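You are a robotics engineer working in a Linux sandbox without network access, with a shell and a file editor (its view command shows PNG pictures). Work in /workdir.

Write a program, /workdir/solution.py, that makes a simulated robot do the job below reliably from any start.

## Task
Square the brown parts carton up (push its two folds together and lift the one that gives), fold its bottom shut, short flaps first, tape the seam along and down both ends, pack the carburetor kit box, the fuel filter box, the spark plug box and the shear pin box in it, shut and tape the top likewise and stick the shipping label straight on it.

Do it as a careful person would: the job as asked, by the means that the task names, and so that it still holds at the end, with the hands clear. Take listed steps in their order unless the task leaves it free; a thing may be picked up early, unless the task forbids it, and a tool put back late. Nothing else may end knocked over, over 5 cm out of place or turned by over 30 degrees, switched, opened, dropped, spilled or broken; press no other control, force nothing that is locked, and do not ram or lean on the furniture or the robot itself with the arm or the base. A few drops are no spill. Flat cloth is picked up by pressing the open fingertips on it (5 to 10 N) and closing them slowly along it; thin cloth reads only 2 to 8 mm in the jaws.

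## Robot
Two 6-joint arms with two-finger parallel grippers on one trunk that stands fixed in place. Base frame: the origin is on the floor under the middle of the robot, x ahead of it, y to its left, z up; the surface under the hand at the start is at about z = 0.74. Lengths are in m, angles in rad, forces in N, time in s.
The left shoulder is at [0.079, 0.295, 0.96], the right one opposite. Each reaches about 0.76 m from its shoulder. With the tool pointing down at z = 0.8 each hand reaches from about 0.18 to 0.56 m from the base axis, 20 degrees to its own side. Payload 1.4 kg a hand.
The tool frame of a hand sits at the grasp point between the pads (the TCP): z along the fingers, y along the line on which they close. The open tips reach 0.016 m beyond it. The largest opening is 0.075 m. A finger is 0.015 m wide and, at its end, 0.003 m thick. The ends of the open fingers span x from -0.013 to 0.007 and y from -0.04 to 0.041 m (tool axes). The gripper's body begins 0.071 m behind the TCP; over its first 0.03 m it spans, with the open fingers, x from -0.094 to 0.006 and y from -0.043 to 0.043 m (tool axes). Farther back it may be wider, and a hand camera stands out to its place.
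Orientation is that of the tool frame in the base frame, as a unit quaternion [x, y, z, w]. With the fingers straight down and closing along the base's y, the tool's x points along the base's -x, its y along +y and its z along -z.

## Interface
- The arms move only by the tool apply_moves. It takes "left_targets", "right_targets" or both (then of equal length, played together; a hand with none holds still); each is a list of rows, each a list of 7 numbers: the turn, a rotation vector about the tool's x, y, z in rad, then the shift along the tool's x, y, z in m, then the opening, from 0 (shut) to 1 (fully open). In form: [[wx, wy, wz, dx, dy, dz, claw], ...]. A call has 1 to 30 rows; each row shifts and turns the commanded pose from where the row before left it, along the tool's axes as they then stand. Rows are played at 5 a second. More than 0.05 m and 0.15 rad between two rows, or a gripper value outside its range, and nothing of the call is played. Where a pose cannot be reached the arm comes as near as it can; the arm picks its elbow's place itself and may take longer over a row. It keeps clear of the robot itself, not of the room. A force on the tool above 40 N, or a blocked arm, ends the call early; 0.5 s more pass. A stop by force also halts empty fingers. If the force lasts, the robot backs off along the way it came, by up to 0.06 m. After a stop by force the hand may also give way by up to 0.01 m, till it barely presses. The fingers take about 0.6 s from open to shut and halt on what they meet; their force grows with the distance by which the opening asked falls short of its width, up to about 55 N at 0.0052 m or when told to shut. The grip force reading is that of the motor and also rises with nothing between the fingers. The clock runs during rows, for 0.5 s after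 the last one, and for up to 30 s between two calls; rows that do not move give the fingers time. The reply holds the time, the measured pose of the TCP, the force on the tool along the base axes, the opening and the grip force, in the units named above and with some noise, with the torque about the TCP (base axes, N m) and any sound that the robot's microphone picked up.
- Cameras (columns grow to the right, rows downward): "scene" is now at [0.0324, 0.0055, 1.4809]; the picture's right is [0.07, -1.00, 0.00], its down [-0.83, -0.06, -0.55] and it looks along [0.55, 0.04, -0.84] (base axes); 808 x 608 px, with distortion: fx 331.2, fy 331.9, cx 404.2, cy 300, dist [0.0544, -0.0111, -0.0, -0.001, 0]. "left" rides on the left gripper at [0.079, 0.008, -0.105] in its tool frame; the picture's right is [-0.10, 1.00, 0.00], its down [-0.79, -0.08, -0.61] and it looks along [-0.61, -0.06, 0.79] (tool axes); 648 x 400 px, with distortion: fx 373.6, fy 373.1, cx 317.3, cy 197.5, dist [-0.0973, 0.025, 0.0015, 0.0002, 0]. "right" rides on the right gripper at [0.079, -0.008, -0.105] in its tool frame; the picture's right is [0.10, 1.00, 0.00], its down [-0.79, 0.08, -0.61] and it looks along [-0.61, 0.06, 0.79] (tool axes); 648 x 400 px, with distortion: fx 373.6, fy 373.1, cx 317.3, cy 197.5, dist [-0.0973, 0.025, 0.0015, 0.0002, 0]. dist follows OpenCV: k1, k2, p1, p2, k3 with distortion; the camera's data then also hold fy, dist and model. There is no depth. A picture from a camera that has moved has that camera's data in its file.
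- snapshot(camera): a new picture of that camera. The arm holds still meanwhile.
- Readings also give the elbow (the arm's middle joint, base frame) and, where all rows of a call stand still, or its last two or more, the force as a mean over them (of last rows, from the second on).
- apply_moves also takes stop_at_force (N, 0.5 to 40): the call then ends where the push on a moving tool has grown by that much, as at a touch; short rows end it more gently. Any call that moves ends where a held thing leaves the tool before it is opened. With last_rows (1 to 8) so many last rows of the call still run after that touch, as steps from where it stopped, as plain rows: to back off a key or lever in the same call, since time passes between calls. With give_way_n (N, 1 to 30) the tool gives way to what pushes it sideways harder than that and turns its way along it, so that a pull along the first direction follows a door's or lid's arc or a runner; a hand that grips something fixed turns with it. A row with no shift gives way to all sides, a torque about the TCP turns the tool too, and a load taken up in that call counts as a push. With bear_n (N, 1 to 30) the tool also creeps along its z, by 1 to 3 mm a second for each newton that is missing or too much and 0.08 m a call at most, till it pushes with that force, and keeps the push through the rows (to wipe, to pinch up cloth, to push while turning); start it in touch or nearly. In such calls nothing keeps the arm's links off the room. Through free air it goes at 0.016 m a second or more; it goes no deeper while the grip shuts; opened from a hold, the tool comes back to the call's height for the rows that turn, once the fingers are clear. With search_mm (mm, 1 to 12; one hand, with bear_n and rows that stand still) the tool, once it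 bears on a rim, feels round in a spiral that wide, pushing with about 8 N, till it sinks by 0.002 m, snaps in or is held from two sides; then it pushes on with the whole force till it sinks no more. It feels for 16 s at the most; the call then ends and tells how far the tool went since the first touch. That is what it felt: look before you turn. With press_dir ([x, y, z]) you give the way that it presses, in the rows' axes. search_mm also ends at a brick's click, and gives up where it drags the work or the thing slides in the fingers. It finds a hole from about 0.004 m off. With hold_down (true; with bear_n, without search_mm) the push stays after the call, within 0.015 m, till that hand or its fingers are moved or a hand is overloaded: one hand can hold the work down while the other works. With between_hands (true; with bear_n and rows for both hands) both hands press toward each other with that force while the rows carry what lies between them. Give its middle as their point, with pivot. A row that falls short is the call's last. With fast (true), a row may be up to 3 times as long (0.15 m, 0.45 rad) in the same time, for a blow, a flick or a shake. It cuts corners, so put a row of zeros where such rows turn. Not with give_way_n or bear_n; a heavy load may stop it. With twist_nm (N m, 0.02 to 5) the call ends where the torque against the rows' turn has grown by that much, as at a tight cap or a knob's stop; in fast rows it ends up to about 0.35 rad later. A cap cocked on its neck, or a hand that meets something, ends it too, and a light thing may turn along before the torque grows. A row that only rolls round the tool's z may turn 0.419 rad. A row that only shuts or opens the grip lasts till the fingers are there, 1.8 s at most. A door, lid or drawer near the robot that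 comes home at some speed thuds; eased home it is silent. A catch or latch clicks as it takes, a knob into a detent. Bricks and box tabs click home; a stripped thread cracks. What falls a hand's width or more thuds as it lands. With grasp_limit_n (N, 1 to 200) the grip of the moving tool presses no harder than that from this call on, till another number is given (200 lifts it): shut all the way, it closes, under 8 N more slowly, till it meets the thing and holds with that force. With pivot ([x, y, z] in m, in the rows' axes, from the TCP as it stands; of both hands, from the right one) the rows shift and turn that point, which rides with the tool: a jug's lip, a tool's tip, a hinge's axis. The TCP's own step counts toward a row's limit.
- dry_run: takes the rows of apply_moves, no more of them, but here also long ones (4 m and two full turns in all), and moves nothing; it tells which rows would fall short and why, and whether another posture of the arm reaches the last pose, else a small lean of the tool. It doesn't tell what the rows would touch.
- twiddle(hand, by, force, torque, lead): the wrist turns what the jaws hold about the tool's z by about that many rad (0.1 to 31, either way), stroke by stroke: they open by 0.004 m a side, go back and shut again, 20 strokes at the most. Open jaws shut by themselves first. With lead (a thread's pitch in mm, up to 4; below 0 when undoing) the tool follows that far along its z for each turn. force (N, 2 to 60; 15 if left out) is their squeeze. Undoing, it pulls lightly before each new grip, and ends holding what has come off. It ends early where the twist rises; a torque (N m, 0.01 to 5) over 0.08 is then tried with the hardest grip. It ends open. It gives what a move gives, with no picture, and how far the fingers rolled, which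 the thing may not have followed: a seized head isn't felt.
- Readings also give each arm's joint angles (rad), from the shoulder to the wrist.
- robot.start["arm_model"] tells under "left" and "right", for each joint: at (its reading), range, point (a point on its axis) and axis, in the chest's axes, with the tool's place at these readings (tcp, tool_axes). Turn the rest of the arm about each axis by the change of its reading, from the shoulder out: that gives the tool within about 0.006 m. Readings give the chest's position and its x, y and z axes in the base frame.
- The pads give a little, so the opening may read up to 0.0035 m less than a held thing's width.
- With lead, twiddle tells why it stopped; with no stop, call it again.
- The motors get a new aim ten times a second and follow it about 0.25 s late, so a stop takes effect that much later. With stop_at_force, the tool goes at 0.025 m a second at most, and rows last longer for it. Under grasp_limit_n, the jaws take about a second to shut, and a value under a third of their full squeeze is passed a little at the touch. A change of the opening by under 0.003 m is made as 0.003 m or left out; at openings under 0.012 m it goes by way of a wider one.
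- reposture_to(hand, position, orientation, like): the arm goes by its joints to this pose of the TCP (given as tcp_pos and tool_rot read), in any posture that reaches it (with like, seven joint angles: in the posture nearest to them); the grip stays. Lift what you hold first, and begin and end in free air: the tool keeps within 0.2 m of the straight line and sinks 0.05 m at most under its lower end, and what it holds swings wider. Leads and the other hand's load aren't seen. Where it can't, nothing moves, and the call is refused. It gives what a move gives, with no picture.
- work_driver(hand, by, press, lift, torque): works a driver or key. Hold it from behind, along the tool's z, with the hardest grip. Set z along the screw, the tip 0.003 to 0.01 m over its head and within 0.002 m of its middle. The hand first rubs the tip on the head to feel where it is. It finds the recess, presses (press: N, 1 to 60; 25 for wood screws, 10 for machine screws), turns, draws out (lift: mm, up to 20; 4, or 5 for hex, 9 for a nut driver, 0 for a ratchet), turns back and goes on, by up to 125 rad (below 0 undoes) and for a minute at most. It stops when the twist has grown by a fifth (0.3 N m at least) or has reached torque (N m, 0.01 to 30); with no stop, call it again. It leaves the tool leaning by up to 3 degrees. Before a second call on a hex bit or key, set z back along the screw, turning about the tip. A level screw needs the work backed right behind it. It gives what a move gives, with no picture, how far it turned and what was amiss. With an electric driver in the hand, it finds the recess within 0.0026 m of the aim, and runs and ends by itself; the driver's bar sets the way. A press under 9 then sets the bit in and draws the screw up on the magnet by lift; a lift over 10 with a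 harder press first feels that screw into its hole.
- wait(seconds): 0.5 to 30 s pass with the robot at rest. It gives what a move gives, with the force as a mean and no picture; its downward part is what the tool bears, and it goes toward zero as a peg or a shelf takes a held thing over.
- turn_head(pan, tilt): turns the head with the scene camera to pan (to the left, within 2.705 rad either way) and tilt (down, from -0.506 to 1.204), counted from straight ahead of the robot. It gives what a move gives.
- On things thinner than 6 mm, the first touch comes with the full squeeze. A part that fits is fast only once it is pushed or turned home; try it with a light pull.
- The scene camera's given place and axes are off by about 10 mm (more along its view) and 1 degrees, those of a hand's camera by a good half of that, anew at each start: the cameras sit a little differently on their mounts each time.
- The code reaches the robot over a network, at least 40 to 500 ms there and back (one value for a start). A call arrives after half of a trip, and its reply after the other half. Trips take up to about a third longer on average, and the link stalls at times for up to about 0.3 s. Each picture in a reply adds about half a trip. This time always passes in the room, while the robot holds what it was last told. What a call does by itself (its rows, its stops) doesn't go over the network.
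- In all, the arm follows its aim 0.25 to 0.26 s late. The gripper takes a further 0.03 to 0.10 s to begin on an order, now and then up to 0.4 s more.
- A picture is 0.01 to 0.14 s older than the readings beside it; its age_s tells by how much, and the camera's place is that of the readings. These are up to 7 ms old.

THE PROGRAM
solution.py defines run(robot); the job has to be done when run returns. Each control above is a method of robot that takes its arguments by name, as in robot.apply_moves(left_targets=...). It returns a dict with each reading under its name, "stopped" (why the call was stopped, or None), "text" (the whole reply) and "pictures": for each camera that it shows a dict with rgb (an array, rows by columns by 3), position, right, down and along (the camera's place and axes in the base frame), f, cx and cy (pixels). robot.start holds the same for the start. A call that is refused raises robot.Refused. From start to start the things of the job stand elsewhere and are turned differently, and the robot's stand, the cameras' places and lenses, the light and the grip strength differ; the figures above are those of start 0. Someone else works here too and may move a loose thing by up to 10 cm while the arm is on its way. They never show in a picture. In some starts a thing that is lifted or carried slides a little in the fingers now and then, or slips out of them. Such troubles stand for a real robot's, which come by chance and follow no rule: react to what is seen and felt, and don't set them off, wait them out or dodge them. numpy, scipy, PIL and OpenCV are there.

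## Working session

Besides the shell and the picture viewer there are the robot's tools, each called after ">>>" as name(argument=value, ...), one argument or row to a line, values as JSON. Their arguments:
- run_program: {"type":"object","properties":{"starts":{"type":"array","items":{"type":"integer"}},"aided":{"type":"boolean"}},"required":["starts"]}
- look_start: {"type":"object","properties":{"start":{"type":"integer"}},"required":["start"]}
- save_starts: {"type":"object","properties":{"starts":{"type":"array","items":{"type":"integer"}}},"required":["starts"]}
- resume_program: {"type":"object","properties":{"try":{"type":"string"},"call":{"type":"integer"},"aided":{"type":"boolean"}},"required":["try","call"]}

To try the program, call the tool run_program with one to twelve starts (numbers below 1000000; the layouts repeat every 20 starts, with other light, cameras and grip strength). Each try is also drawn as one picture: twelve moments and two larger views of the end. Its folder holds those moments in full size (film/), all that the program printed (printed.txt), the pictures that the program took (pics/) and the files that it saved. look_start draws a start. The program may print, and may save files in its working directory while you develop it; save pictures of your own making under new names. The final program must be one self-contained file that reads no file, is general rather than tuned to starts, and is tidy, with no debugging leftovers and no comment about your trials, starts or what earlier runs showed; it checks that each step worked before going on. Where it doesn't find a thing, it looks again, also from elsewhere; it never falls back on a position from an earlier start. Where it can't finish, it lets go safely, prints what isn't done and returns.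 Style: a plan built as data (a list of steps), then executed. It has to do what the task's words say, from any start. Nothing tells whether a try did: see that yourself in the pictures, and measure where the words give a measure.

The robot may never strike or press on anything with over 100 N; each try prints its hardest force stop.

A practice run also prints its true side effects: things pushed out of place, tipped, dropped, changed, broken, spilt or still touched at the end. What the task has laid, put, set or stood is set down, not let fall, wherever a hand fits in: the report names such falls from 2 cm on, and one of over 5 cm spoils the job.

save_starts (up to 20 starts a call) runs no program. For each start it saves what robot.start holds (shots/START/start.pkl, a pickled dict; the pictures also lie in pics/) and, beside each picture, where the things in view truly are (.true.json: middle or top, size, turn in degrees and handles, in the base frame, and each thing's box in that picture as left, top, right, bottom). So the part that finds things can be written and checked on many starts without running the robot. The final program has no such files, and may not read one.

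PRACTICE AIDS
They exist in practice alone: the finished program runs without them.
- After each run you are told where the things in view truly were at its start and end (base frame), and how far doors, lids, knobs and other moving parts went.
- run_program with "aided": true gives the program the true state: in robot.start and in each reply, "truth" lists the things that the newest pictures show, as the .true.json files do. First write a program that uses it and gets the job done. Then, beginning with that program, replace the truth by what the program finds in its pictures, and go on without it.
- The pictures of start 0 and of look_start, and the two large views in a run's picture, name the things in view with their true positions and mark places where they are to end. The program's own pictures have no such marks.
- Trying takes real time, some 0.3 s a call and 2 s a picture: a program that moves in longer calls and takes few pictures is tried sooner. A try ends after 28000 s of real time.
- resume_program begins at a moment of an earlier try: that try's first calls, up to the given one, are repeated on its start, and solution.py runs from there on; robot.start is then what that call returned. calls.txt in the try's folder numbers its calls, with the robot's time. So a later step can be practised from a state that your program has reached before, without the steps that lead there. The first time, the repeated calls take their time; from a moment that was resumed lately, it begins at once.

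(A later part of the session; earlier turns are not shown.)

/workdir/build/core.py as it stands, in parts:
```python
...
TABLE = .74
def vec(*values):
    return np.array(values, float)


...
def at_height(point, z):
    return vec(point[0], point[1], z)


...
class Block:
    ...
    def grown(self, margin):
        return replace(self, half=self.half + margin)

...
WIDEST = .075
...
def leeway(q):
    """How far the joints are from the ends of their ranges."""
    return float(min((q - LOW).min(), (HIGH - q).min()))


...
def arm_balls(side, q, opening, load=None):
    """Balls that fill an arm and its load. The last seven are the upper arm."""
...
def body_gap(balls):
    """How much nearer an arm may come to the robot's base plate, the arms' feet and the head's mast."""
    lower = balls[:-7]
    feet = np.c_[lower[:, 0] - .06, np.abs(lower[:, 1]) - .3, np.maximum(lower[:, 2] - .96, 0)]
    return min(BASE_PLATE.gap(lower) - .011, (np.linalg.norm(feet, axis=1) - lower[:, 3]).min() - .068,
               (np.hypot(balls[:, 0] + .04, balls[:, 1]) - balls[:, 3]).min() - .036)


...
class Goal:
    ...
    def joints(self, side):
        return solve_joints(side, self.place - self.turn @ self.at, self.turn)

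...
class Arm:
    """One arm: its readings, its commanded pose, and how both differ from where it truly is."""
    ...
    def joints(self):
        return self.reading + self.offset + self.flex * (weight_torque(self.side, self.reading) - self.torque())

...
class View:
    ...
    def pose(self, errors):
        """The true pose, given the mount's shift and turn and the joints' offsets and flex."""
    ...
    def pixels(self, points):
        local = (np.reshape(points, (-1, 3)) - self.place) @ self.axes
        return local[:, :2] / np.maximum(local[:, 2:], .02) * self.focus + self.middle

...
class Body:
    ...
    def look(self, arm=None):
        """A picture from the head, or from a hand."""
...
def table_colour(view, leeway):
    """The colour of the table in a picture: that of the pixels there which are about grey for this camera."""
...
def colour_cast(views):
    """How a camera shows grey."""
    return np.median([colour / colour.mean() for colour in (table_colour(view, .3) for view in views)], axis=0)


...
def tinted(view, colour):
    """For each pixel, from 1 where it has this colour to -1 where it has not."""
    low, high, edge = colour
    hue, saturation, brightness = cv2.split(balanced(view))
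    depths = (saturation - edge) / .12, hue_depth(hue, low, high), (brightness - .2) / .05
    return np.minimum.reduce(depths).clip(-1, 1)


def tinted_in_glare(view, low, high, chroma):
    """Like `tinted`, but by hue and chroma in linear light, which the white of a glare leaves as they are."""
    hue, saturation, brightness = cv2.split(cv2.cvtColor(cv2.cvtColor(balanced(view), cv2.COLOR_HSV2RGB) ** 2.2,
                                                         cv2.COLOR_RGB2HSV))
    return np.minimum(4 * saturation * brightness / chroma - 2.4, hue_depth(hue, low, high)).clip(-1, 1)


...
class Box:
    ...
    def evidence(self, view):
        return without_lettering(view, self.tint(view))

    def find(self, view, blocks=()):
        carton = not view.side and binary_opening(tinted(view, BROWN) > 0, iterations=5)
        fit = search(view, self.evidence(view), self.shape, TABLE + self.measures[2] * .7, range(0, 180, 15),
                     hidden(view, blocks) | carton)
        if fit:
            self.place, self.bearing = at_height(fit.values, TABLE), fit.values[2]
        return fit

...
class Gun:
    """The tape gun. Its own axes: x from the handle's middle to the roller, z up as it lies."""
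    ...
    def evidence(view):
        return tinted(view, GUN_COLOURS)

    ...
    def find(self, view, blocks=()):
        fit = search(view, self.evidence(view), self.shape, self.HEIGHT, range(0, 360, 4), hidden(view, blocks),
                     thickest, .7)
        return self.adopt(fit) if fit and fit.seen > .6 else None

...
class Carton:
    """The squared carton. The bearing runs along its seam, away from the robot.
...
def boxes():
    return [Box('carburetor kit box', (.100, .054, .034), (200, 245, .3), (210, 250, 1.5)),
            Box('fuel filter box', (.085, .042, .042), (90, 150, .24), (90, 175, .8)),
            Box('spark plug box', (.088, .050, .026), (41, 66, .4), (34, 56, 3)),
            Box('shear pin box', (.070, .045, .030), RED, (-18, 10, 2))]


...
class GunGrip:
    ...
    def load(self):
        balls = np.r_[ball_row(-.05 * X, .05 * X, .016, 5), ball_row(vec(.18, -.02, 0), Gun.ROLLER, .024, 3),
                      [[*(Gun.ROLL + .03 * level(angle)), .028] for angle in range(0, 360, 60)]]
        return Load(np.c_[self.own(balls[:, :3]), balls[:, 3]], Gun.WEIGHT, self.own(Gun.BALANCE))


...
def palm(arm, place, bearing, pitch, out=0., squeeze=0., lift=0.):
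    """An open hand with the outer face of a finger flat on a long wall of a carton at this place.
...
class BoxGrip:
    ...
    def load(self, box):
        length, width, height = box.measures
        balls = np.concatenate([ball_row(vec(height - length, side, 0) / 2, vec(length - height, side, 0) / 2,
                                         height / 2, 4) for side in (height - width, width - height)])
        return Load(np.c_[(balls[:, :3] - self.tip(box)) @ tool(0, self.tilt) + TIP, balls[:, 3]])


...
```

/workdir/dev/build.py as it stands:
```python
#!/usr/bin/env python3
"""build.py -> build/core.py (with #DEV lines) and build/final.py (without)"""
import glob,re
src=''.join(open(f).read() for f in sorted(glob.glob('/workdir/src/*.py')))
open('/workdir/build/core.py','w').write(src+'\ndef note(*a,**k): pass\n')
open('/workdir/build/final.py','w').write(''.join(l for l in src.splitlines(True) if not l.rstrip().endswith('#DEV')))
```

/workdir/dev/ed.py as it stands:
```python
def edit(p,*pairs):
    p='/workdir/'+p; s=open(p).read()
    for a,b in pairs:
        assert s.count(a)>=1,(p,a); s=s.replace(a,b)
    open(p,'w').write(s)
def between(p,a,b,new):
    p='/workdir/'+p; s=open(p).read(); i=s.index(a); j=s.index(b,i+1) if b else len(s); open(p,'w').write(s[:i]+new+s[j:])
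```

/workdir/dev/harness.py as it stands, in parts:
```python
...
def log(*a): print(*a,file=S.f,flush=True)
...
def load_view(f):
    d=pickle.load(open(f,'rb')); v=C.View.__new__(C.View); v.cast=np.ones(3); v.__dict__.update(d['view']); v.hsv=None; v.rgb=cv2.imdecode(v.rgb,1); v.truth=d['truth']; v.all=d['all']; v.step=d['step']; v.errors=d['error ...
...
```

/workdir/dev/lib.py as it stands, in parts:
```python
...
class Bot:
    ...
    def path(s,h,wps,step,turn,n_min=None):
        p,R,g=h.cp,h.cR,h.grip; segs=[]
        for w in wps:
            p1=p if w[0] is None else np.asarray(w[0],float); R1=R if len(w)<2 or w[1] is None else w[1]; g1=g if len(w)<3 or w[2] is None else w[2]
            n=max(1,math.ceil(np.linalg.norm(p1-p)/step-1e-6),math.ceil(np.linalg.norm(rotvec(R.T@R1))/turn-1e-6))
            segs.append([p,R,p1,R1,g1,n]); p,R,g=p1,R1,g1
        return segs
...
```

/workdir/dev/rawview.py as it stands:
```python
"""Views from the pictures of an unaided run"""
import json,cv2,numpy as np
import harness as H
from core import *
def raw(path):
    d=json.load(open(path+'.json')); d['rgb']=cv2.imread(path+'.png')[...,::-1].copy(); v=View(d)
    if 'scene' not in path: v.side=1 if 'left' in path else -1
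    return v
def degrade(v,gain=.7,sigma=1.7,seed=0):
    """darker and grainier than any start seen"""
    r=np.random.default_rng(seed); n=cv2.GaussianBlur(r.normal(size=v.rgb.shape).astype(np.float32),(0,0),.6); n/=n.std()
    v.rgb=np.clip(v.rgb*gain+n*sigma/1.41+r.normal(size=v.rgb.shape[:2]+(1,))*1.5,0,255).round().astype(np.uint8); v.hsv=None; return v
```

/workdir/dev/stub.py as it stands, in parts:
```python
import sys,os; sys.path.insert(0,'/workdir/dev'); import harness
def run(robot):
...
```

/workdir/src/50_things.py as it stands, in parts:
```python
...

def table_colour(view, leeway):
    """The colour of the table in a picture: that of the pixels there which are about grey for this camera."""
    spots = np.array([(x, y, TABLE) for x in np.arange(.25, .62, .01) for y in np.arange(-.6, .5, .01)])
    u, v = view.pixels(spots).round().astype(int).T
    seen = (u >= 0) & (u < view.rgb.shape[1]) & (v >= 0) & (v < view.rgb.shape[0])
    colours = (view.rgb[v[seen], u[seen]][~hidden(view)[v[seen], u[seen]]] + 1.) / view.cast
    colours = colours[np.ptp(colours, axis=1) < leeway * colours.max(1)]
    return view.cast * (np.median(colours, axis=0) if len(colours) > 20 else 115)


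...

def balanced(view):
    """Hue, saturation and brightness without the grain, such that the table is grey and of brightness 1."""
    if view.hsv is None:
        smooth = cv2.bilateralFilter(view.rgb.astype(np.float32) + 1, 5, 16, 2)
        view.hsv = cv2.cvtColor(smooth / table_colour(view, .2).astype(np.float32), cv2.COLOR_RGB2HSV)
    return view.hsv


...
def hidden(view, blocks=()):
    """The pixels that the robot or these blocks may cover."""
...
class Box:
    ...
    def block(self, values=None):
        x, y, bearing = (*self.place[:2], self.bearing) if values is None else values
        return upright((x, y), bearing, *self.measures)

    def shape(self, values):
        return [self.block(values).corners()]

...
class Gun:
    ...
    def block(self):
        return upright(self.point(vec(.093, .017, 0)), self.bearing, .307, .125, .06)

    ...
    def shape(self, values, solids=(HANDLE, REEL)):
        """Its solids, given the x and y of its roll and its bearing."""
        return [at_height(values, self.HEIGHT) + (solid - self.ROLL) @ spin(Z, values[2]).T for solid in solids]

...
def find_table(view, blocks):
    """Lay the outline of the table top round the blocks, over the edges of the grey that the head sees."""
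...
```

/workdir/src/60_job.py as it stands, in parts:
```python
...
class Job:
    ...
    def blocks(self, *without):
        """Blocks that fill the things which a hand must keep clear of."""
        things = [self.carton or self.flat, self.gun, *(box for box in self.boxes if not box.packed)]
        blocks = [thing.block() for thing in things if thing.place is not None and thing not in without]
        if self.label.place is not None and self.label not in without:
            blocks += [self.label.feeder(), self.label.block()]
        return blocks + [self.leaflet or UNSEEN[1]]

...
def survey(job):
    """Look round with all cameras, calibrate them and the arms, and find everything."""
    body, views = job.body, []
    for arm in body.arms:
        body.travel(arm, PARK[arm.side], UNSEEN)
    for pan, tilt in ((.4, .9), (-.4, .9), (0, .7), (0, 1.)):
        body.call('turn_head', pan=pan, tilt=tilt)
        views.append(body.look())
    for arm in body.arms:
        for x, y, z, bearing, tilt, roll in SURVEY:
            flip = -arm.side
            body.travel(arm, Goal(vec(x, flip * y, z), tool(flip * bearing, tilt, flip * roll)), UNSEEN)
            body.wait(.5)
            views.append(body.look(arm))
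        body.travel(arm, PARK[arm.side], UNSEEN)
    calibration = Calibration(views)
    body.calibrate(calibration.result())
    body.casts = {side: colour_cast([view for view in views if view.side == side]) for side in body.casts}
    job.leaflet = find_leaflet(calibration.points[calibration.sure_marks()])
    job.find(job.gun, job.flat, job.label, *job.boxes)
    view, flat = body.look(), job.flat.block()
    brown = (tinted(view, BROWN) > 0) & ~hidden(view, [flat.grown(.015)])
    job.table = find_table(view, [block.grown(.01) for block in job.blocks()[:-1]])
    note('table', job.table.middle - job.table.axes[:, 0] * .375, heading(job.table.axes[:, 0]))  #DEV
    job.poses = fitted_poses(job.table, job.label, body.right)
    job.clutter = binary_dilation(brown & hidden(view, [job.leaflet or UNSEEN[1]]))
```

View /workdir/pics/ends.png

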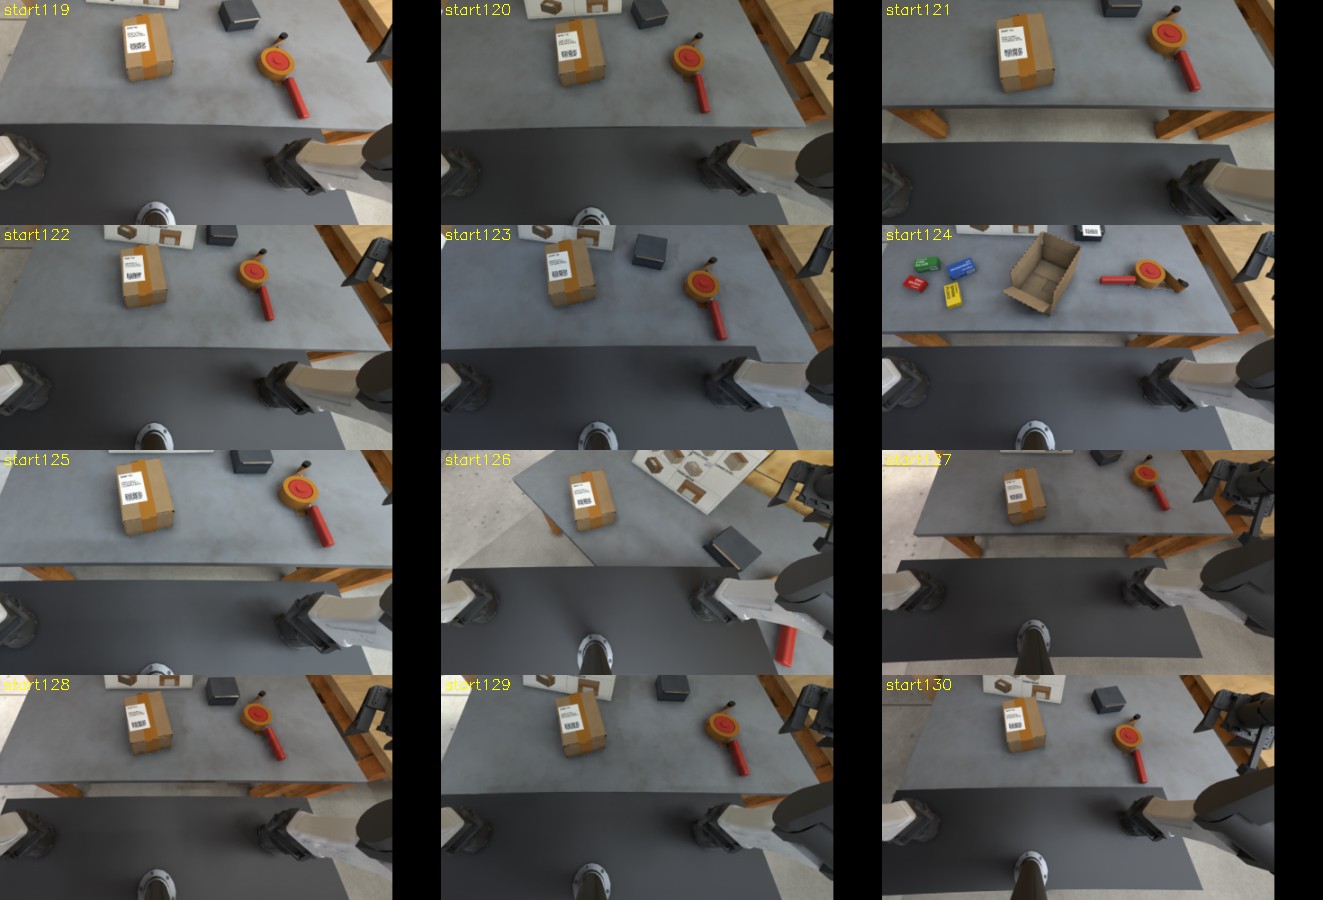

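View /workdir/pics/a.png

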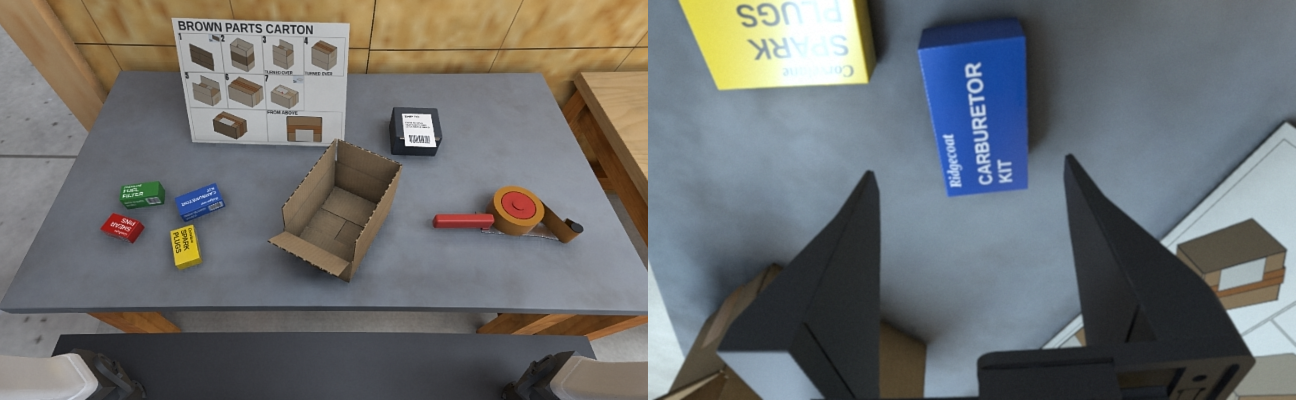

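```bash
cd /workdir; cat > /tmp/t.py <<'EOF'
from rawview import *
import glob
d='runs/117_start124/pics/'
ls=sorted(glob.glob(d+'*_left.png')); print([f[-12:-9] for f in ls])
vs=[raw(f[:-4]) for f in ls[1:9]]
cast=colour_cast(vs); print('cast',cast)
out=[]
for n in ('402','411'):
    v=raw(d+n+'_left'); v.cast=cast
    b=boxes()[0]; print(table_colour(v,.2))
    fit=b.find(v); print(fit and (fit.values,fit.cover,fit.spill,fit.seen))
    t1=tinted(v,b.colour); t2=tinted_in_glare(v,*b.top)
    out.append(np.hstack([v.rgb[...,::-1],np.dstack([t1>0,t2>0,b.evidence(v)>0]).astype(np.uint8)*255]))
cv2.imwrite('pics/a.png',np.vstack(out))
v=raw(d+'399_scene'); ss=sorted(glob.glob(d+'*_scene.png')); v.cast=colour_cast([raw(f[:-4]) for f in ss[1:5]]); b=boxes()[0]; fit=b.find(v); print(fit.values,fit.cover,fit.spill)
EOF
dev/py /tmp/t.py
```

```text
['000', '014', '019', '022', '026', '030', '033', '038', '042', '402', '411', '420', '429', '438']
cast [1.056 1.041 0.878]
[78. 72. 60.]
None
[79.5 74.  62. ]
None
[  0.489   0.304 116.829] 0.9898557407285422 0.0
```

View /workdir/pics/a.png

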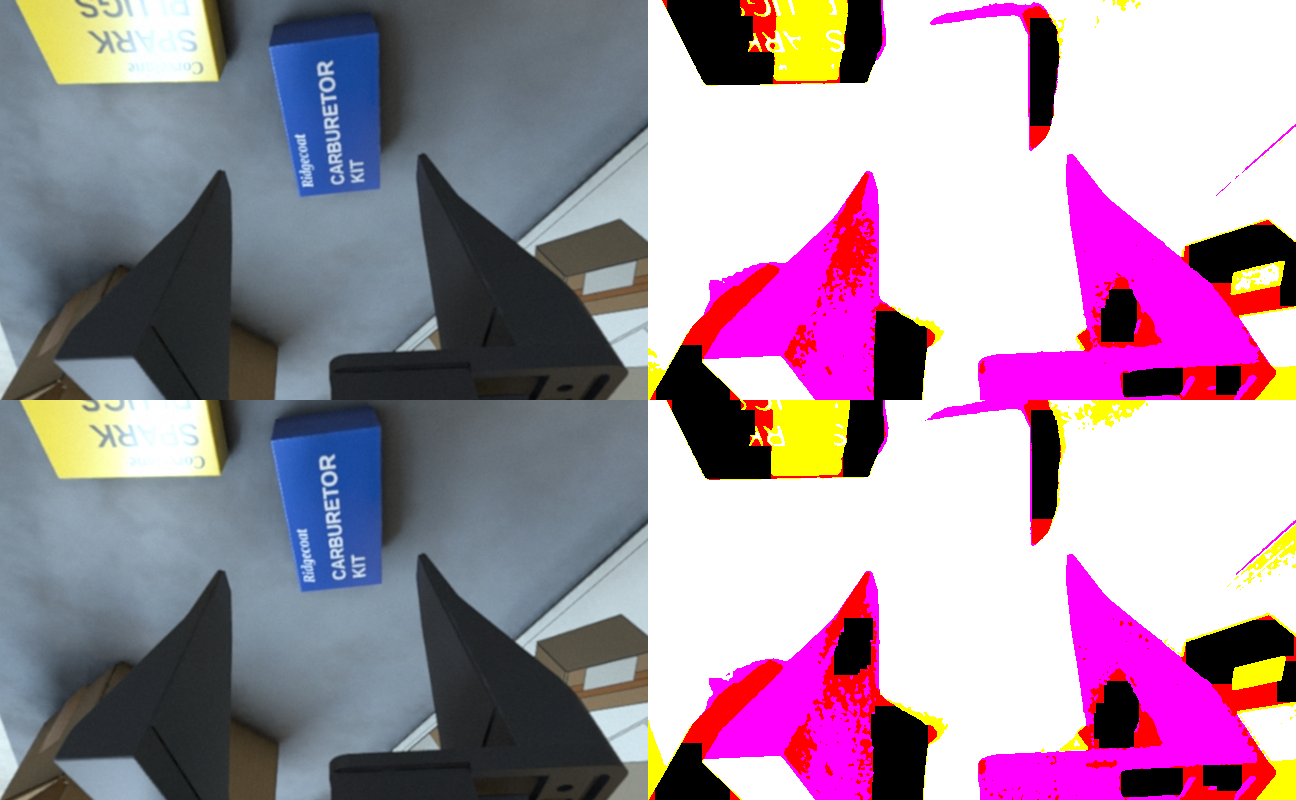

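```bash
cd /workdir; cat > /tmp/t.py <<'EOF'
from rawview import *
import glob
d='runs/117_start124/pics/'
ls=sorted(glob.glob(d+'*_left.png'))
vs=[raw(f[:-4]) for f in ls[:10]]
for v in vs:
    c=table_colour(v,.3); print(c,c/c.mean())
v=vs[-1]
for u,w in ((150,150),(300,250),(500,60),(350,300),(395,100),(40,150),(560,120)): c=v.rgb[w-3:w+3,u-3:u+3].reshape(-1,3).mean(0); print((u,w),c,c/c.mean())
ims=[cv2.resize(v.rgb[...,::-1],None,fx=.4,fy=.4,interpolation=cv2.INTER_AREA) for v in vs]
cv2.imwrite('pics/a.png',np.vstack([np.hstack(ims[:5]),np.hstack(ims[5:])]))
EOF
dev/py /tmp/t.py
```

```text
[116. 130. 138.] [0.906 1.016 1.078]
[147. 160. 136.] [0.995 1.084 0.921]
[160. 159. 155.] [1.013 1.006 0.981]
[151. 156. 127.] [1.044 1.078 0.878]
[166. 153. 123.] [1.127 1.038 0.835]
[115. 115. 115.] [1. 1. 1.]
[162. 151. 123.] [1.115 1.039 0.846]
[169. 155. 122.] [1.137 1.043 0.821]
[164. 162. 135.] [1.067 1.054 0.879]
[105. 117. 127.] [0.903 1.006 1.092]
(150, 150) [142.167 161.222 177.694] [0.887 1.005 1.108]
(300, 250) [124.889 139.722 153.444] [0.896 1.003 1.101]
(500, 60) [100.472 109.972 118.444] [0.916 1.003 1.08 ]
(350, 300) [119.639 134.944 149.25 ] [0.889 1.002 1.109]
(395, 100) [51.167 51.167 49.833] [1.009 1.009 0.982]
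(40, 150) [126.194 142.667 156.083] [0.891 1.007 1.102]
(560, 120) [109.056 123.222 135.389] [0.89  1.005 1.105]
```

View /workdir/pics/a.png

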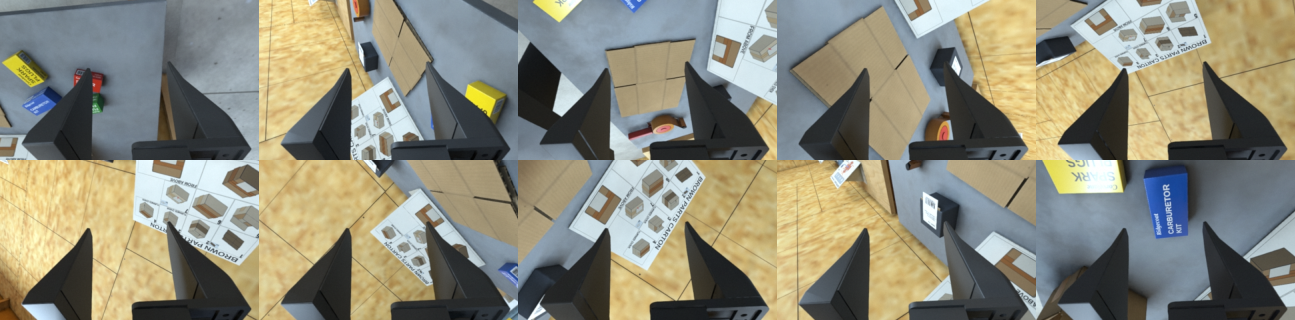

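```bash
cd /workdir; cat > /tmp/e.py <<'EOF'
import sys; sys.path.insert(0,'/workdir/dev')
from ed import *
between('src/50_things.py','def table_colour','def balanced','''def table_pixels(view, leeway, blocks=()):
    """The colours that a picture shows on the table beside these blocks, and that are about grey for its camera."""
    spots = np.array([(x, y, TABLE) for x in np.arange(.25, .62, .01) for y in np.arange(-.6, .5, .01)])
    u, v = view.pixels(spots).round().astype(int).T
    seen = (u >= 0) & (u < view.rgb.shape[1]) & (v >= 0) & (v < view.rgb.shape[0])
    colours = view.rgb[v[seen], u[seen]][~hidden(view, blocks)[v[seen], u[seen]]] + 1.
    neutral = colours / view.cast
    return colours[np.ptp(neutral, axis=1) < leeway * neutral.max(1)]


def table_colour(view):
    colours = table_pixels(view, .2)
    return np.median(colours, axis=0) if len(colours) > 20 else view.cast * 115


def colour_cast(views, blocks=()):
    """How a camera shows grey."""
    colours = np.concatenate([table_pixels(view, .35, blocks) for view in views])
    return np.median(colours / colours.mean(1, keepdims=True), axis=0)


''')
edit('src/50_things.py',("table_colour(view, .2).astype","table_colour(view).astype"))
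edit('src/60_job.py',
("""    body.casts = {side: colour_cast([view for view in views if view.side == side]) for side in body.casts}
""","""    body.casts[0] = colour_cast([view for view in views if not view.side])
"""),
("""    view, flat = body.look(), job.flat.block()
""","""    things = [block.grown(.025) for block in job.blocks()[:-1]]
    body.casts = {side: colour_cast([view for view in views if view.side == side], things) for side in body.casts}
    view, flat = body.look(), job.flat.block()
"""))
EOF
python3 /tmp/e.py; python3 dev/build.py; grep -n "table_colour\|casts" src/*.py dev/*.py | grep -v "^dev/harness"; cat > dev/casteval.py <<'EOF'
from rawview import *
import glob,pickle,sys
def old_tc(view,leeway):
    c=table_pixels(view,leeway); return np.median(c,axis=0) if len(c)>20 else view.cast*115
def old(views): return np.median([c/c.mean() for c in (old_tc(v,.3) for v in views)],axis=0)
def br(c): return np.log(c[2]/c[0]),np.log(c[1]/np.sqrt(c[0]*c[2]))
for d in sorted(glob.glob('runs/115_start*')+glob.glob('runs/112_start*')):
    job=pickle.load(open(glob.glob(d+'/ck01_*')[0],'rb'))[0]; things=[b.grown(.025) for b in job.blocks()[:-1]]
    fs=sorted(glob.glob(d+'/v*.pkl'),key=lambda f:int(f.split('/v')[-1].split('_')[0])); vs=[H.load_view(f) for f in fs[:20]]
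    out=[]
    for s,name in ((0,'scene'),(1,'left'),(-1,'right')):
        sv=[v for v in vs if v.side==s]
        for v in sv: v.cast=np.ones(3)
        o,n=old(sv),colour_cast(sv,things); cnt=sum(len(table_pixels(v,.35,things)) for v in sv)
        later=[H.load_view(f) for f in fs[20:] if name in f][:8]; L=[]
        for v in later: v.cast=n; L.append(br(table_colour(v))[0])
        out.append(f"{name[0]} old{br(o)[0]:+.2f} new{br(n)[0]:+.2f} n{cnt:<5} later{min(L):+.2f}..{max(L):+.2f}")
    print(d[5:],' | '.join(out))
EOF
dev/py dev/casteval.py
```

```text
src/40_body.py:12:        self.casts = {side: np.ones(3) for side in self.errors}
src/40_body.py:45:        view.cast = self.casts[view.side]
src/50_things.py:23:def table_colour(view):
src/50_things.py:38:        view.hsv = cv2.cvtColor(smooth / table_colour(view).astype(np.float32), cv2.COLOR_RGB2HSV)
src/60_job.py:133:    body.casts[0] = colour_cast([view for view in views if not view.side])
src/60_job.py:137:    body.casts = {side: colour_cast([view for view in views if view.side == side], things) for side in body.casts}
dev/boxstat.py:11:    lin=cv2.cvtColor((((v.rgb+1.)/table_colour(v,.2))**2.2).astype(np.float32),cv2.COLOR_RGB2HSV)
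112_start26 s old+0.07 new+0.03 n9454  later+0.07..+0.08 | l old+0.14 new+0.14 n3628  later+0.07..+0.14 | r old+0.12 new+0.09 n2787  later-0.04..+0.11
112_start44 s old+0.05 new+0.04 n4591  later+0.05..+0.05 | l old+0.03 new+0.05 n527   later+0.02..+0.07 | r old-0.02 new+0.20 n538   later+0.18..+0.25
112_start46 s old-0.05 new-0.13 n9049  later-0.06..-0.05 | l old-0.04 new-0.05 n3511  later-0.07..+0.01 | r old+0.02 new-0.00 n2723  later-0.09..+0.01
112_start66 s old+0.12 new+0.08 n9199  later+0.11..+0.13 | l old+0.14 new+0.14 n3576  later+0.14..+0.24 | r old+0.07 new+0.04 n2696  later-0.09..+0.07
112_start80 s old+0.16 new+0.21 n4168  later+0.20..+0.21 | l old+0.11 new+0.16 n113   later+0.14..+0.18 | r old+0.09 new+0.20 n727   later+0.12..+0.20
112_start82 s old+0.02 new+0.02 n4310  later+0.02..+0.03 | l old-0.02 new-0.01 n1066  later-0.05..+0.00 | r old+0.05 new+0.05 n1519  later+0.03..+0.08
112_start86 s old+0.07 new+0.04 n9144  later+0.08..+0.08 | l old+0.03 new+0.02 n3653  later+0.02..+0.14 | r old+0.05 new+0.03 n2625  later-0.07..+0.07
112_start88 s old+0.13 new+0.13 n3172  later+0.13..+0.14 | l old+0.07 new+0.07 n507   later-0.02..+0.08 | r old+0.05 new+0.04 n632   later+0.01..+0.07
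112_start89 s old+0.00 new-0.00 n4942  later+0.00..+0.00 | l old-0.09 new-0.09 n1107  later-0.14..-0.07 | r old-0.03 new-0.03 n1616  later-0.06..-0.03
112_start90 s old+0.12 new+0.12 n6245  later+0.12..+0.13 | l old+0.07 new+0.07 n2291  later-0.01..+0.08 | r old+0.09 new+0.08 n3027  later+0.05..+0.13
112_start91 s old+0.11 new+0.11 n5540  later+0.11..+0.13 | l old-0.06 new-0.08 n952   later-0.04..+0.00 | r old+0.03 new+0.01 n1558  later-0.08..+0.04Traceback (most recent call last):
  File "/workdir/dev/casteval.py", line 17, in <module>
    out.append(f"{name[0]} old{br(o)[0]:+.2f} new{br(n)[0]:+.2f} n{cnt:<5} later{min(L):+.2f}..{max(L):+.2f}")
                                                                                 ~~~^^^
ValueError: min() iterable argument is empty
```

```bash
cd /workdir; head -3 runs/117_start129/calls.txt | cut -c1-300; wc runs/117_start129/calls.txt; grep -n -i "reach\|short" runs/117_start129/calls.txt | cut -c1-260 | head
```

```text
1 2.6 s apply_moves
2 5.3 s apply_moves
3 6.7 s turn_head
  857  3428 19915 runs/117_start129/calls.txt
```

```bash
cd /workdir; cat > /tmp/e.py <<'EOF'
import sys; sys.path.insert(0,'/workdir/dev')
from ed import *
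edit('src/50_things.py',("table_pixels(view, .35, blocks)","table_pixels(view, .3, blocks)"))
edit('src/60_job.py',
("""    body.casts[0] = colour_cast([view for view in views if not view.side])
""","""    for view in views:
        view.place, view.axes = view.pose(body.errors[view.side])
    body.casts[0] = colour_cast([view for view in views if not view.side])
"""),
("""    things = [block.grown(.025) for block in job.blocks()[:-1]]
    body.casts = {side: colour_cast([view for view in views if view.side == side], things) for side in body.casts}
""","""    things = [block.grown(.01) for block in job.blocks()[:-1]]
    for arm in body.arms:
        body.casts[arm.side] = colour_cast([view for view in views if view.side == arm.side], things)
"""),
("find_table(view, [block.grown(.01) for block in job.blocks()[:-1]])","find_table(view, things)"))
edit('dev/casteval.py',("grown(.025)","grown(.01)"),("table_pixels(v,.35,things)","table_pixels(v,.3,things)"),
("        o,n=old(sv),colour_cast(sv,things);","        o=old(sv)\n        for v in sv: v.place,v.axes=v.pose(job.body.errors[s])\n        n=colour_cast(sv,things if s else ());"),
("L=[]\n","L=[] if later else [9]\n"),("glob.glob('runs/112_start*')","glob.glob('runs/112_start*')+glob.glob('runs/111_start*')"))
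EOF
python3 /tmp/e.py; python3 dev/build.py; sed -n '/^def survey/,$p' src/60_job.py | tail -22; dev/py dev/casteval.py
```

```text
            body.travel(arm, Goal(vec(x, flip * y, z), tool(flip * bearing, tilt, flip * roll)), UNSEEN)
            body.wait(.5)
            views.append(body.look(arm))
        body.travel(arm, PARK[arm.side], UNSEEN)
    calibration = Calibration(views)
    body.calibrate(calibration.result())
    for view in views:
        view.place, view.axes = view.pose(body.errors[view.side])
    body.casts[0] = colour_cast([view for view in views if not view.side])
    job.leaflet = find_leaflet(calibration.points[calibration.sure_marks()])
    job.find(job.gun, job.flat, job.label, *job.boxes)
    things = [block.grown(.01) for block in job.blocks()[:-1]]
    for arm in body.arms:
        body.casts[arm.side] = colour_cast([view for view in views if view.side == arm.side], things)
    view, flat = body.look(), job.flat.block()
    brown = (tinted(view, BROWN) > 0) & ~hidden(view, [flat.grown(.015)])
    job.table = find_table(view, things)
    note('table', job.table.middle - job.table.axes[:, 0] * .375, heading(job.table.axes[:, 0]))  #DEV
    job.poses = fitted_poses(job.table, job.label, body.right)
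    job.clutter = binary_dilation(brown & hidden(view, [job.leaflet or UNSEEN[1]]))


111_start26 s old+0.07 new+0.04 n11284 later+0.07..+0.07 | l old+0.14 new+0.14 n4095  later+0.08..+0.14 | r old+0.12 new+0.11 n4403  later+0.01..+0.11
111_start46 s old-0.05 new-0.07 n10881 later-0.06..-0.05 | l old-0.04 new-0.04 n4465  later-0.06..+0.04 | r old+0.02 new+0.01 n4212  later-0.05..+0.01
111_start66 s old+0.12 new+0.09 n11197 later+0.11..+0.13 | l old+0.14 new+0.15 n4477  later+0.14..+0.24 | r old+0.07 new+0.05 n4296  later-0.04..+0.06
111_start80 s old+0.16 new+0.19 n6064  later+0.20..+0.20 | l old+0.11 new+0.14 n1063  later+0.14..+0.19 | r old+0.09 new+0.19 n1383  later+9.00..+9.00
111_start81 s old+0.08 new+0.07 n7134  later+0.08..+0.09 | l old+0.08 new+0.12 n1707  later+0.10..+0.15 | r old+0.00 new-0.00 n1881  later-0.01..+0.02
111_start82 s old+0.02 new+0.02 n7141  later+0.02..+0.03 | l old-0.01 new-0.01 n2574  later-0.05..+0.00 | r old+0.05 new+0.05 n3293  later+0.01..+0.08
111_start83 s old-0.05 new-0.05 n7212  later-0.05..-0.05 | l old-0.05 new-0.05 n2047  later-0.07..-0.04 | r old-0.02 new-0.02 n2442  later-0.05..-0.01
111_start84 s old+0.03 new+0.02 n7020  later+0.03..+0.04 | l old+0.01 new+0.02 n1219  later-0.03..+0.03 | r old+0.01 new+0.02 n1483  later-0.08..+0.04
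111_start85 s old-0.02 new-0.02 n6652  later-0.02..-0.02 | l old-0.04 new-0.04 n1732  later-0.13..-0.04 | r old-0.05 new-0.05 n2119  later-0.05..-0.03
111_start88 s old+0.13 new+0.13 n6477  later+0.13..+0.14 | l old+0.07 new+0.08 n1902  later-0.03..+0.08 | r old+0.04 new+0.05 n2066  later+0.02..+0.06
111_start89 s old+0.00 new-0.00 n7477  later+0.00..+0.01 | l old-0.09 new-0.09 n2392  later-0.12..-0.07 | r old-0.04 new-0.04 n3146  later-0.06..-0.03
111_start94 s old-0.04 new-0.05 n8687  later-0.05..-0.04 | l old-0.00 new-0.00 n4075  later-0.04..+0.01 | r old+0.03 new+0.02 n4249  later-0.08..+0.08
112_start26 s old+0.07 new+0.04 n11318 later+0.07..+0.08 | l old+0.14 new+0.14 n4112  later+0.07..+0.14 | r old+0.12 new+0.11 n4441  later-0.03..+0.11
112_start44 s old+0.05 new+0.04 n6972  later+0.05..+0.05 | l old+0.03 new+0.06 n1188  later+0.02..+0.07 | r old-0.02 new+0.21 n1596  later+0.18..+0.25
112_start46 s old-0.05 new-0.07 n10883 later-0.06..-0.05 | l old-0.04 new-0.04 n4388  later-0.07..+0.01 | r old+0.02 new+0.01 n4263  later-0.09..+0.02
112_start66 s old+0.12 new+0.09 n11085 later+0.11..+0.13 | l old+0.14 new+0.15 n4461  later+0.14..+0.24 | r old+0.07 new+0.05 n4284  later-0.09..+0.07
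112_start80 s old+0.16 new+0.19 n6747  later+0.20..+0.21 | l old+0.11 new+0.15 n963   later+0.15..+0.18 | r old+0.09 new+0.20 n1799  later+0.12..+0.20
112_start82 s old+0.02 new+0.02 n7116  later+0.02..+0.03 | l old-0.02 new-0.01 n2594  later-0.05..+0.00 | r old+0.05 new+0.05 n3312  later+0.03..+0.08
112_start86 s old+0.07 new+0.05 n10898 later+0.08..+0.08 | l old+0.03 new+0.02 n4236  later+0.02..+0.14 | r old+0.05 new+0.04 n4203  later-0.07..+0.07
112_start88 s old+0.13 new+0.13 n6512  later+0.13..+0.14 | l old+0.07 new+0.08 n1914  later-0.03..+0.08 | r old+0.05 new+0.05 n2078  later+0.01..+0.06
112_start89 s old+0.00 new-0.00 n7543  later+0.00..+0.00 | l old-0.09 new-0.08 n2322  later-0.13..-0.07 | r old-0.03 new-0.03 n3047  later-0.06..-0.03
112_start90 s old+0.12 new+0.12 n8623  later+0.12..+0.13 | l old+0.07 new+0.07 n3782  later-0.01..+0.08 | r old+0.09 new+0.09 n4657  later+0.05..+0.13
112_start91 s old+0.11 new+0.11 n7825  later+0.11..+0.13 | l old-0.06 new-0.06 n2279  later-0.04..+0.00 | r old+0.03 new+0.03 n2995  later-0.07..+0.03
112_start92 s old+0.13 new+0.15 n6772  later+0.13..+0.14 | l old+0.08 new+0.09 n2337  later+9.00..+9.00 | r old+0.09 new+0.13 n1965  later+9.00..+9.00
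115_start103 s old+0.17 new+0.17 n7277  later+0.18..+0.19 | l old+0.03 new+0.04 n2063  later+0.03..+0.07 | r old+0.12 new+0.12 n2538  later+0.10..+0.17
115_start106 s old+0.03 new+0.02 n11122 later+0.03..+0.06 | l old+0.09 new+0.08 n4596  later+0.03..+0.16 | r old+0.12 new+0.11 n4136  later-0.06..+0.14
115_start110 s old+0.10 new+0.09 n8720  later+0.10..+0.10 | l old+0.08 new+0.08 n3502  later+0.03..+0.09 | r old+0.03 new+0.03 n4835  later-0.02..+0.04
115_start112 s old+0.01 new+0.01 n6603  later+0.01..+0.01 | l old-0.02 new-0.02 n2428  later-0.06..-0.02 | r old+0.01 new+0.02 n2135  later+0.01..+0.04
115_start113 s old+0.06 new+0.05 n6293  later+0.05..+0.05 | l old+0.02 new+0.02 n2072  later-0.05..+0.03 | r old+0.01 new+0.02 n2478  later-0.02..+0.02
115_start114 s old-0.05 new-0.05 n8500  later-0.05..-0.04 | l old-0.02 new-0.02 n3970  later-0.08..+0.01 | r old-0.18 new-0.19 n3763  later-0.23..-0.18
115_start115 s old+0.02 new+0.02 n7177  later+0.02..+0.03 | l old+0.05 new+0.06 n1410  later+0.03..+0.07 | r old+0.02 new+0.03 n1837  later+0.03..+0.07
115_start116 s old-0.01 new-0.02 n7373  later-0.01..+0.00 | l old+0.05 new+0.04 n3319  later+0.00..+0.09 | r old+0.03 new+0.03 n4346  later-0.02..+0.04
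115_start117 s old+0.17 new+0.16 n7114  later+0.16..+0.18 | l old+0.11 new+0.12 n3519  later+0.05..+0.16 | r old+0.12 new+0.12 n2989  later+0.09..+0.15
115_start118 s old-0.03 new-0.03 n7336  later-0.04..-0.02 | l old+0.05 new+0.07 n1484  later+0.00..+0.07 | r old+0.03 new+0.03 n1533  later+0.02..+0.04
115_start88 s old+0.13 new+0.13 n6496  later+0.14..+0.14 | l old+0.07 new+0.08 n1927  later-0.05..+0.09 | r old+0.05 new+0.05 n2097  later+0.01..+0.05
115_start92 s old+0.13 new+0.15 n6648  later+0.13..+0.13 | l old+0.07 new+0.09 n2331  later+0.00..+0.18 | r old+0.08 new+0.13 n1937  later-0.01..+0.13
```

```bash
cd /workdir; awk '$2>1120 && $2<1290' runs/117_start129/calls.txt | awk '{printf "%s:%s:%s ", $1,int($2),substr($4,1,5)}'; echo; ls runs/117_start129/pics/*.png | sed 's/.*\///' | awk -F_ '$1>690 && $1<800' | tr '\n' ' '; cat > /tmp/t.py <<'EOF'
from rawview import *
import glob
d='runs/117_start129/pics/'
ss=sorted(glob.glob(d+'*_scene.png')); cast=colour_cast([raw(f[:-4]) for f in ss[1:5]])
for f in ss:
    n=int(f.split('/')[-1][:3])
    if 640<n<830:
        v=raw(f[:-4]); v.cast=cast; g=Gun(); fit=g.find(v)
        if fit: print(n,g.place,round(g.bearing),round(fit.quality,2))
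EOF
dev/py /tmp/t.py
```

```text
647:1120:apply 648:1121:apply 649:1122:apply 650:1123:apply 651:1125:apply 652:1126:apply 653:1128:apply 654:1130:apply 655:1132:apply 656:1136:apply 657:1140:apply 658:1142:apply 659:1145:apply 660:1146:apply 661:1147:apply 662:1151:apply 663:1152:snaps 664:1152:snaps 665:1153:snaps 666:1157:apply 667:1161:apply 668:1162:apply 669:1164:apply 670:1166:apply 671:1167:repos 672:1168:apply 673:1169:repos 674:1173:apply 675:1176:apply 676:1176:snaps 677:1177:snaps 678:1177:snaps 679:1182:apply 680:1185:apply 681:1187:apply 682:1188:apply 683:1190:apply 684:1191:repos 685:1193:apply 686:1194:repos 687:1198:apply 688:1200:apply 689:1201:snaps 690:1201:snaps 691:1202:snaps 692:1206:apply 693:1210:apply 694:1211:apply 695:1214:apply 696:1215:apply 697:1216:apply 698:1217:apply 699:1218:apply 700:1225:apply 701:1226:apply 702:1230:apply 703:1234:apply 704:1234:snaps 705:1234:snaps 706:1239:apply 707:1240:wait 708:1240:snaps 709:1241:apply 710:1242:apply 711:1244:apply 712:1244:snaps 713:1247:apply 714:1247:snaps 715:1251:apply 716:1255:apply 717:1257:apply 718:1258:apply 719:1260:apply 720:1261:apply 721:1262:apply 722:1264:apply 723:1264:snaps 724:1270:apply 725:1271:wait 726:1271:snaps 727:1273:apply 728:1275:apply 729:1276:apply 730:1277:apply 731:1278:apply 732:1280:apply 733:1282:apply 734:1283:apply 735:1284:apply 736:1285:apply 737:1286:apply 738:1288:apply 739:1289:apply 740:1289:apply 
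705_scene.png 706_scene.png 707_scene.png 718_scene.png 719_scene.png 720_scene.png 731_scene.png 732_scene.png 733_scene.png 746_scene.png 747_scene.png 750_right.png 754_right.png 756_right.png 765_scene.png 768_scene.png 657 [ 0.428 -0.384  0.769] -92 0.81
658 [ 0.428 -0.384  0.769] -92 0.81
659 [ 0.428 -0.384  0.769] -92 0.81
660 [ 0.427 -0.384  0.769] -93 0.81
705 [ 0.424 -0.384  0.769] -90 0.8
706 [ 0.424 -0.384  0.769] -90 0.8
707 [ 0.424 -0.383  0.769] -90 0.8
718 [ 0.423 -0.384  0.769] -90 0.82
719 [ 0.424 -0.383  0.769] -90 0.8
720 [ 0.424 -0.384  0.769] -90 0.81
731 [ 0.423 -0.384  0.769] -89 0.81
732 [ 0.424 -0.384  0.769] -90 0.8
733 [ 0.424 -0.384  0.769] -90 0.8
746 [ 0.424 -0.384  0.769] -90 0.8
747 [ 0.423 -0.384  0.769] -90 0.81
821 [ 0.43  -0.39   0.769] -93 0.81
822 [ 0.429 -0.39   0.769] -93 0.81
```

```bash
cd /workdir; cat > /tmp/t.py <<'EOF'
from rawview import *
import glob
d='runs/117_start129/pics/'
ss=sorted(glob.glob(d+'*_scene.png')); cast=colour_cast([raw(f[:-4]) for f in ss[1:5]])
ims=[]
for n in (660,707,720,733,746):
    v=raw(d+f'{n}_scene'); v.cast=cast; c=Carton(vec(.41,-.04,TABLE),-26,np.array([90,90,60,60.]),2); fit=c.find(v); print(n,c.place,round(c.bearing),c.flaps.round(),round(fit.quality,2))
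    ims.append(v.rgb[150:400,300:600,::-1])
    a=Arm('right',-1)
    for z,p,o in ((.02,16,.045),(0,16,.04),(0,16,0)):
        g=palm(a,at_height(c.place,.822+z),c.bearing,p,o); q=g.joints(-1); print('   ',q.round(2),round(leeway(q),2),round(body_gap(arm_balls(-1,q,g.grip*WIDEST)),3))
cv2.imwrite('pics/a.png',np.hstack(ims))
EOF
dev/py /tmp/t.py; grep -h "out of reach" runs/11[125]_*/log.txt | cut -d'|' -f1 | sed -E 's/^#[0-9]+ //' | cut -c1-220 | head -12
```

```text
660 [ 0.414 -0.038  0.74 ] -24 [93. 91. 53. 52.] 0.93
    [0.36 0.23 2.4  0.1  1.54 0.74] 0.66 0.047
    [0.36 0.3  2.42 0.01 1.54 0.74] 0.64 0.039
    [0.38 0.32 2.38 0.02 1.55 0.77] 0.67 0.044
707 [ 0.386 -0.038  0.74 ] -28 [89. 91. 53. 50.] 0.96
    [0.43 0.12 2.53 0.07 1.59 0.87] 0.52 0.02
    [ 0.43  0.2   2.56 -0.03  1.59  0.87] 0.5 0.007
    [ 0.46  0.23  2.52 -0.02  1.6   0.89] 0.54 0.012
720 [ 0.386 -0.038  0.74 ] -28 [90. 91. 54. 50.] 0.96
    [0.43 0.12 2.53 0.07 1.59 0.87] 0.52 0.02
    [ 0.43  0.2   2.56 -0.03  1.59  0.87] 0.5 0.007
    [ 0.46  0.23  2.52 -0.02  1.6   0.9 ] 0.54 0.012
733 [ 0.385 -0.038  0.74 ] -28 [90. 91. 53. 50.] 0.96
    [0.43 0.12 2.53 0.07 1.59 0.87] 0.52 0.02
    [ 0.43  0.2   2.55 -0.03  1.59  0.87] 0.5 0.007
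    [ 0.46  0.23  2.52 -0.02  1.6   0.89] 0.54 0.012
746 [ 0.422 -0.029  0.74 ] -24 [92. 91. 54. 51.] 0.94
    [0.37 0.26 2.35 0.11 1.54 0.76] 0.71 0.054
    [0.37 0.33 2.37 0.03 1.54 0.76] 0.68 0.047
    [0.4  0.35 2.33 0.04 1.55 0.78] 0.72 0.052
  print: Trying to move the boxes out of the way: the spark plug box is out of reach.
TROUBLE 1 Trouble('the spark plug box is out of reach')
  print: Trying to move the boxes out of the way: the spark plug box is out of reach.
TROUBLE 1 Trouble('the spark plug box is out of reach')
  print: Trying to move the boxes out of the way: the spark plug box is out of reach.
TROUBLE 1 Trouble('the spark plug box is out of reach')
R 418,-451,754 e2,-7,9 o60  right hand out of reach, approached as far as the arm can: row 1 (row 1: the arm can't take that pose from this posture; short by 0.0 m and 0.07 rad) 
R 207,-56,830 e0,2,41 o10  right hand out of reach, approached as far as the arm can: row 16 (row 16: the arm would meet the robot's body; short by 0.014 m and 0.0 rad) 
R 210,-54,825 e3,3,36 o9  right hand out of reach, approached as far as the arm can: row 16 (row 16: the arm would meet the robot's body; short by 0.008 m and 0.0 rad) 
R 212,-55,827 e3,2,38 o10  right hand out of reach, approached as far as the arm can: row 16 (row 16: the arm would meet the robot's body; short by 0.011 m and 0.0 rad) 
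R 208,-55,829 e1,2,40 o8  right hand out of reach, approached as far as the arm can: row 16 (row 16: the arm would meet the robot's body; short by 0.012 m and 0.0 rad) 
R 197,-442,959 e2,0,-2 o0  right hand out of reach, approached as far as the arm can: row 5 (row 5: the arm would meet the robot's body; short by 0.003 m and 0.035 rad) 
```

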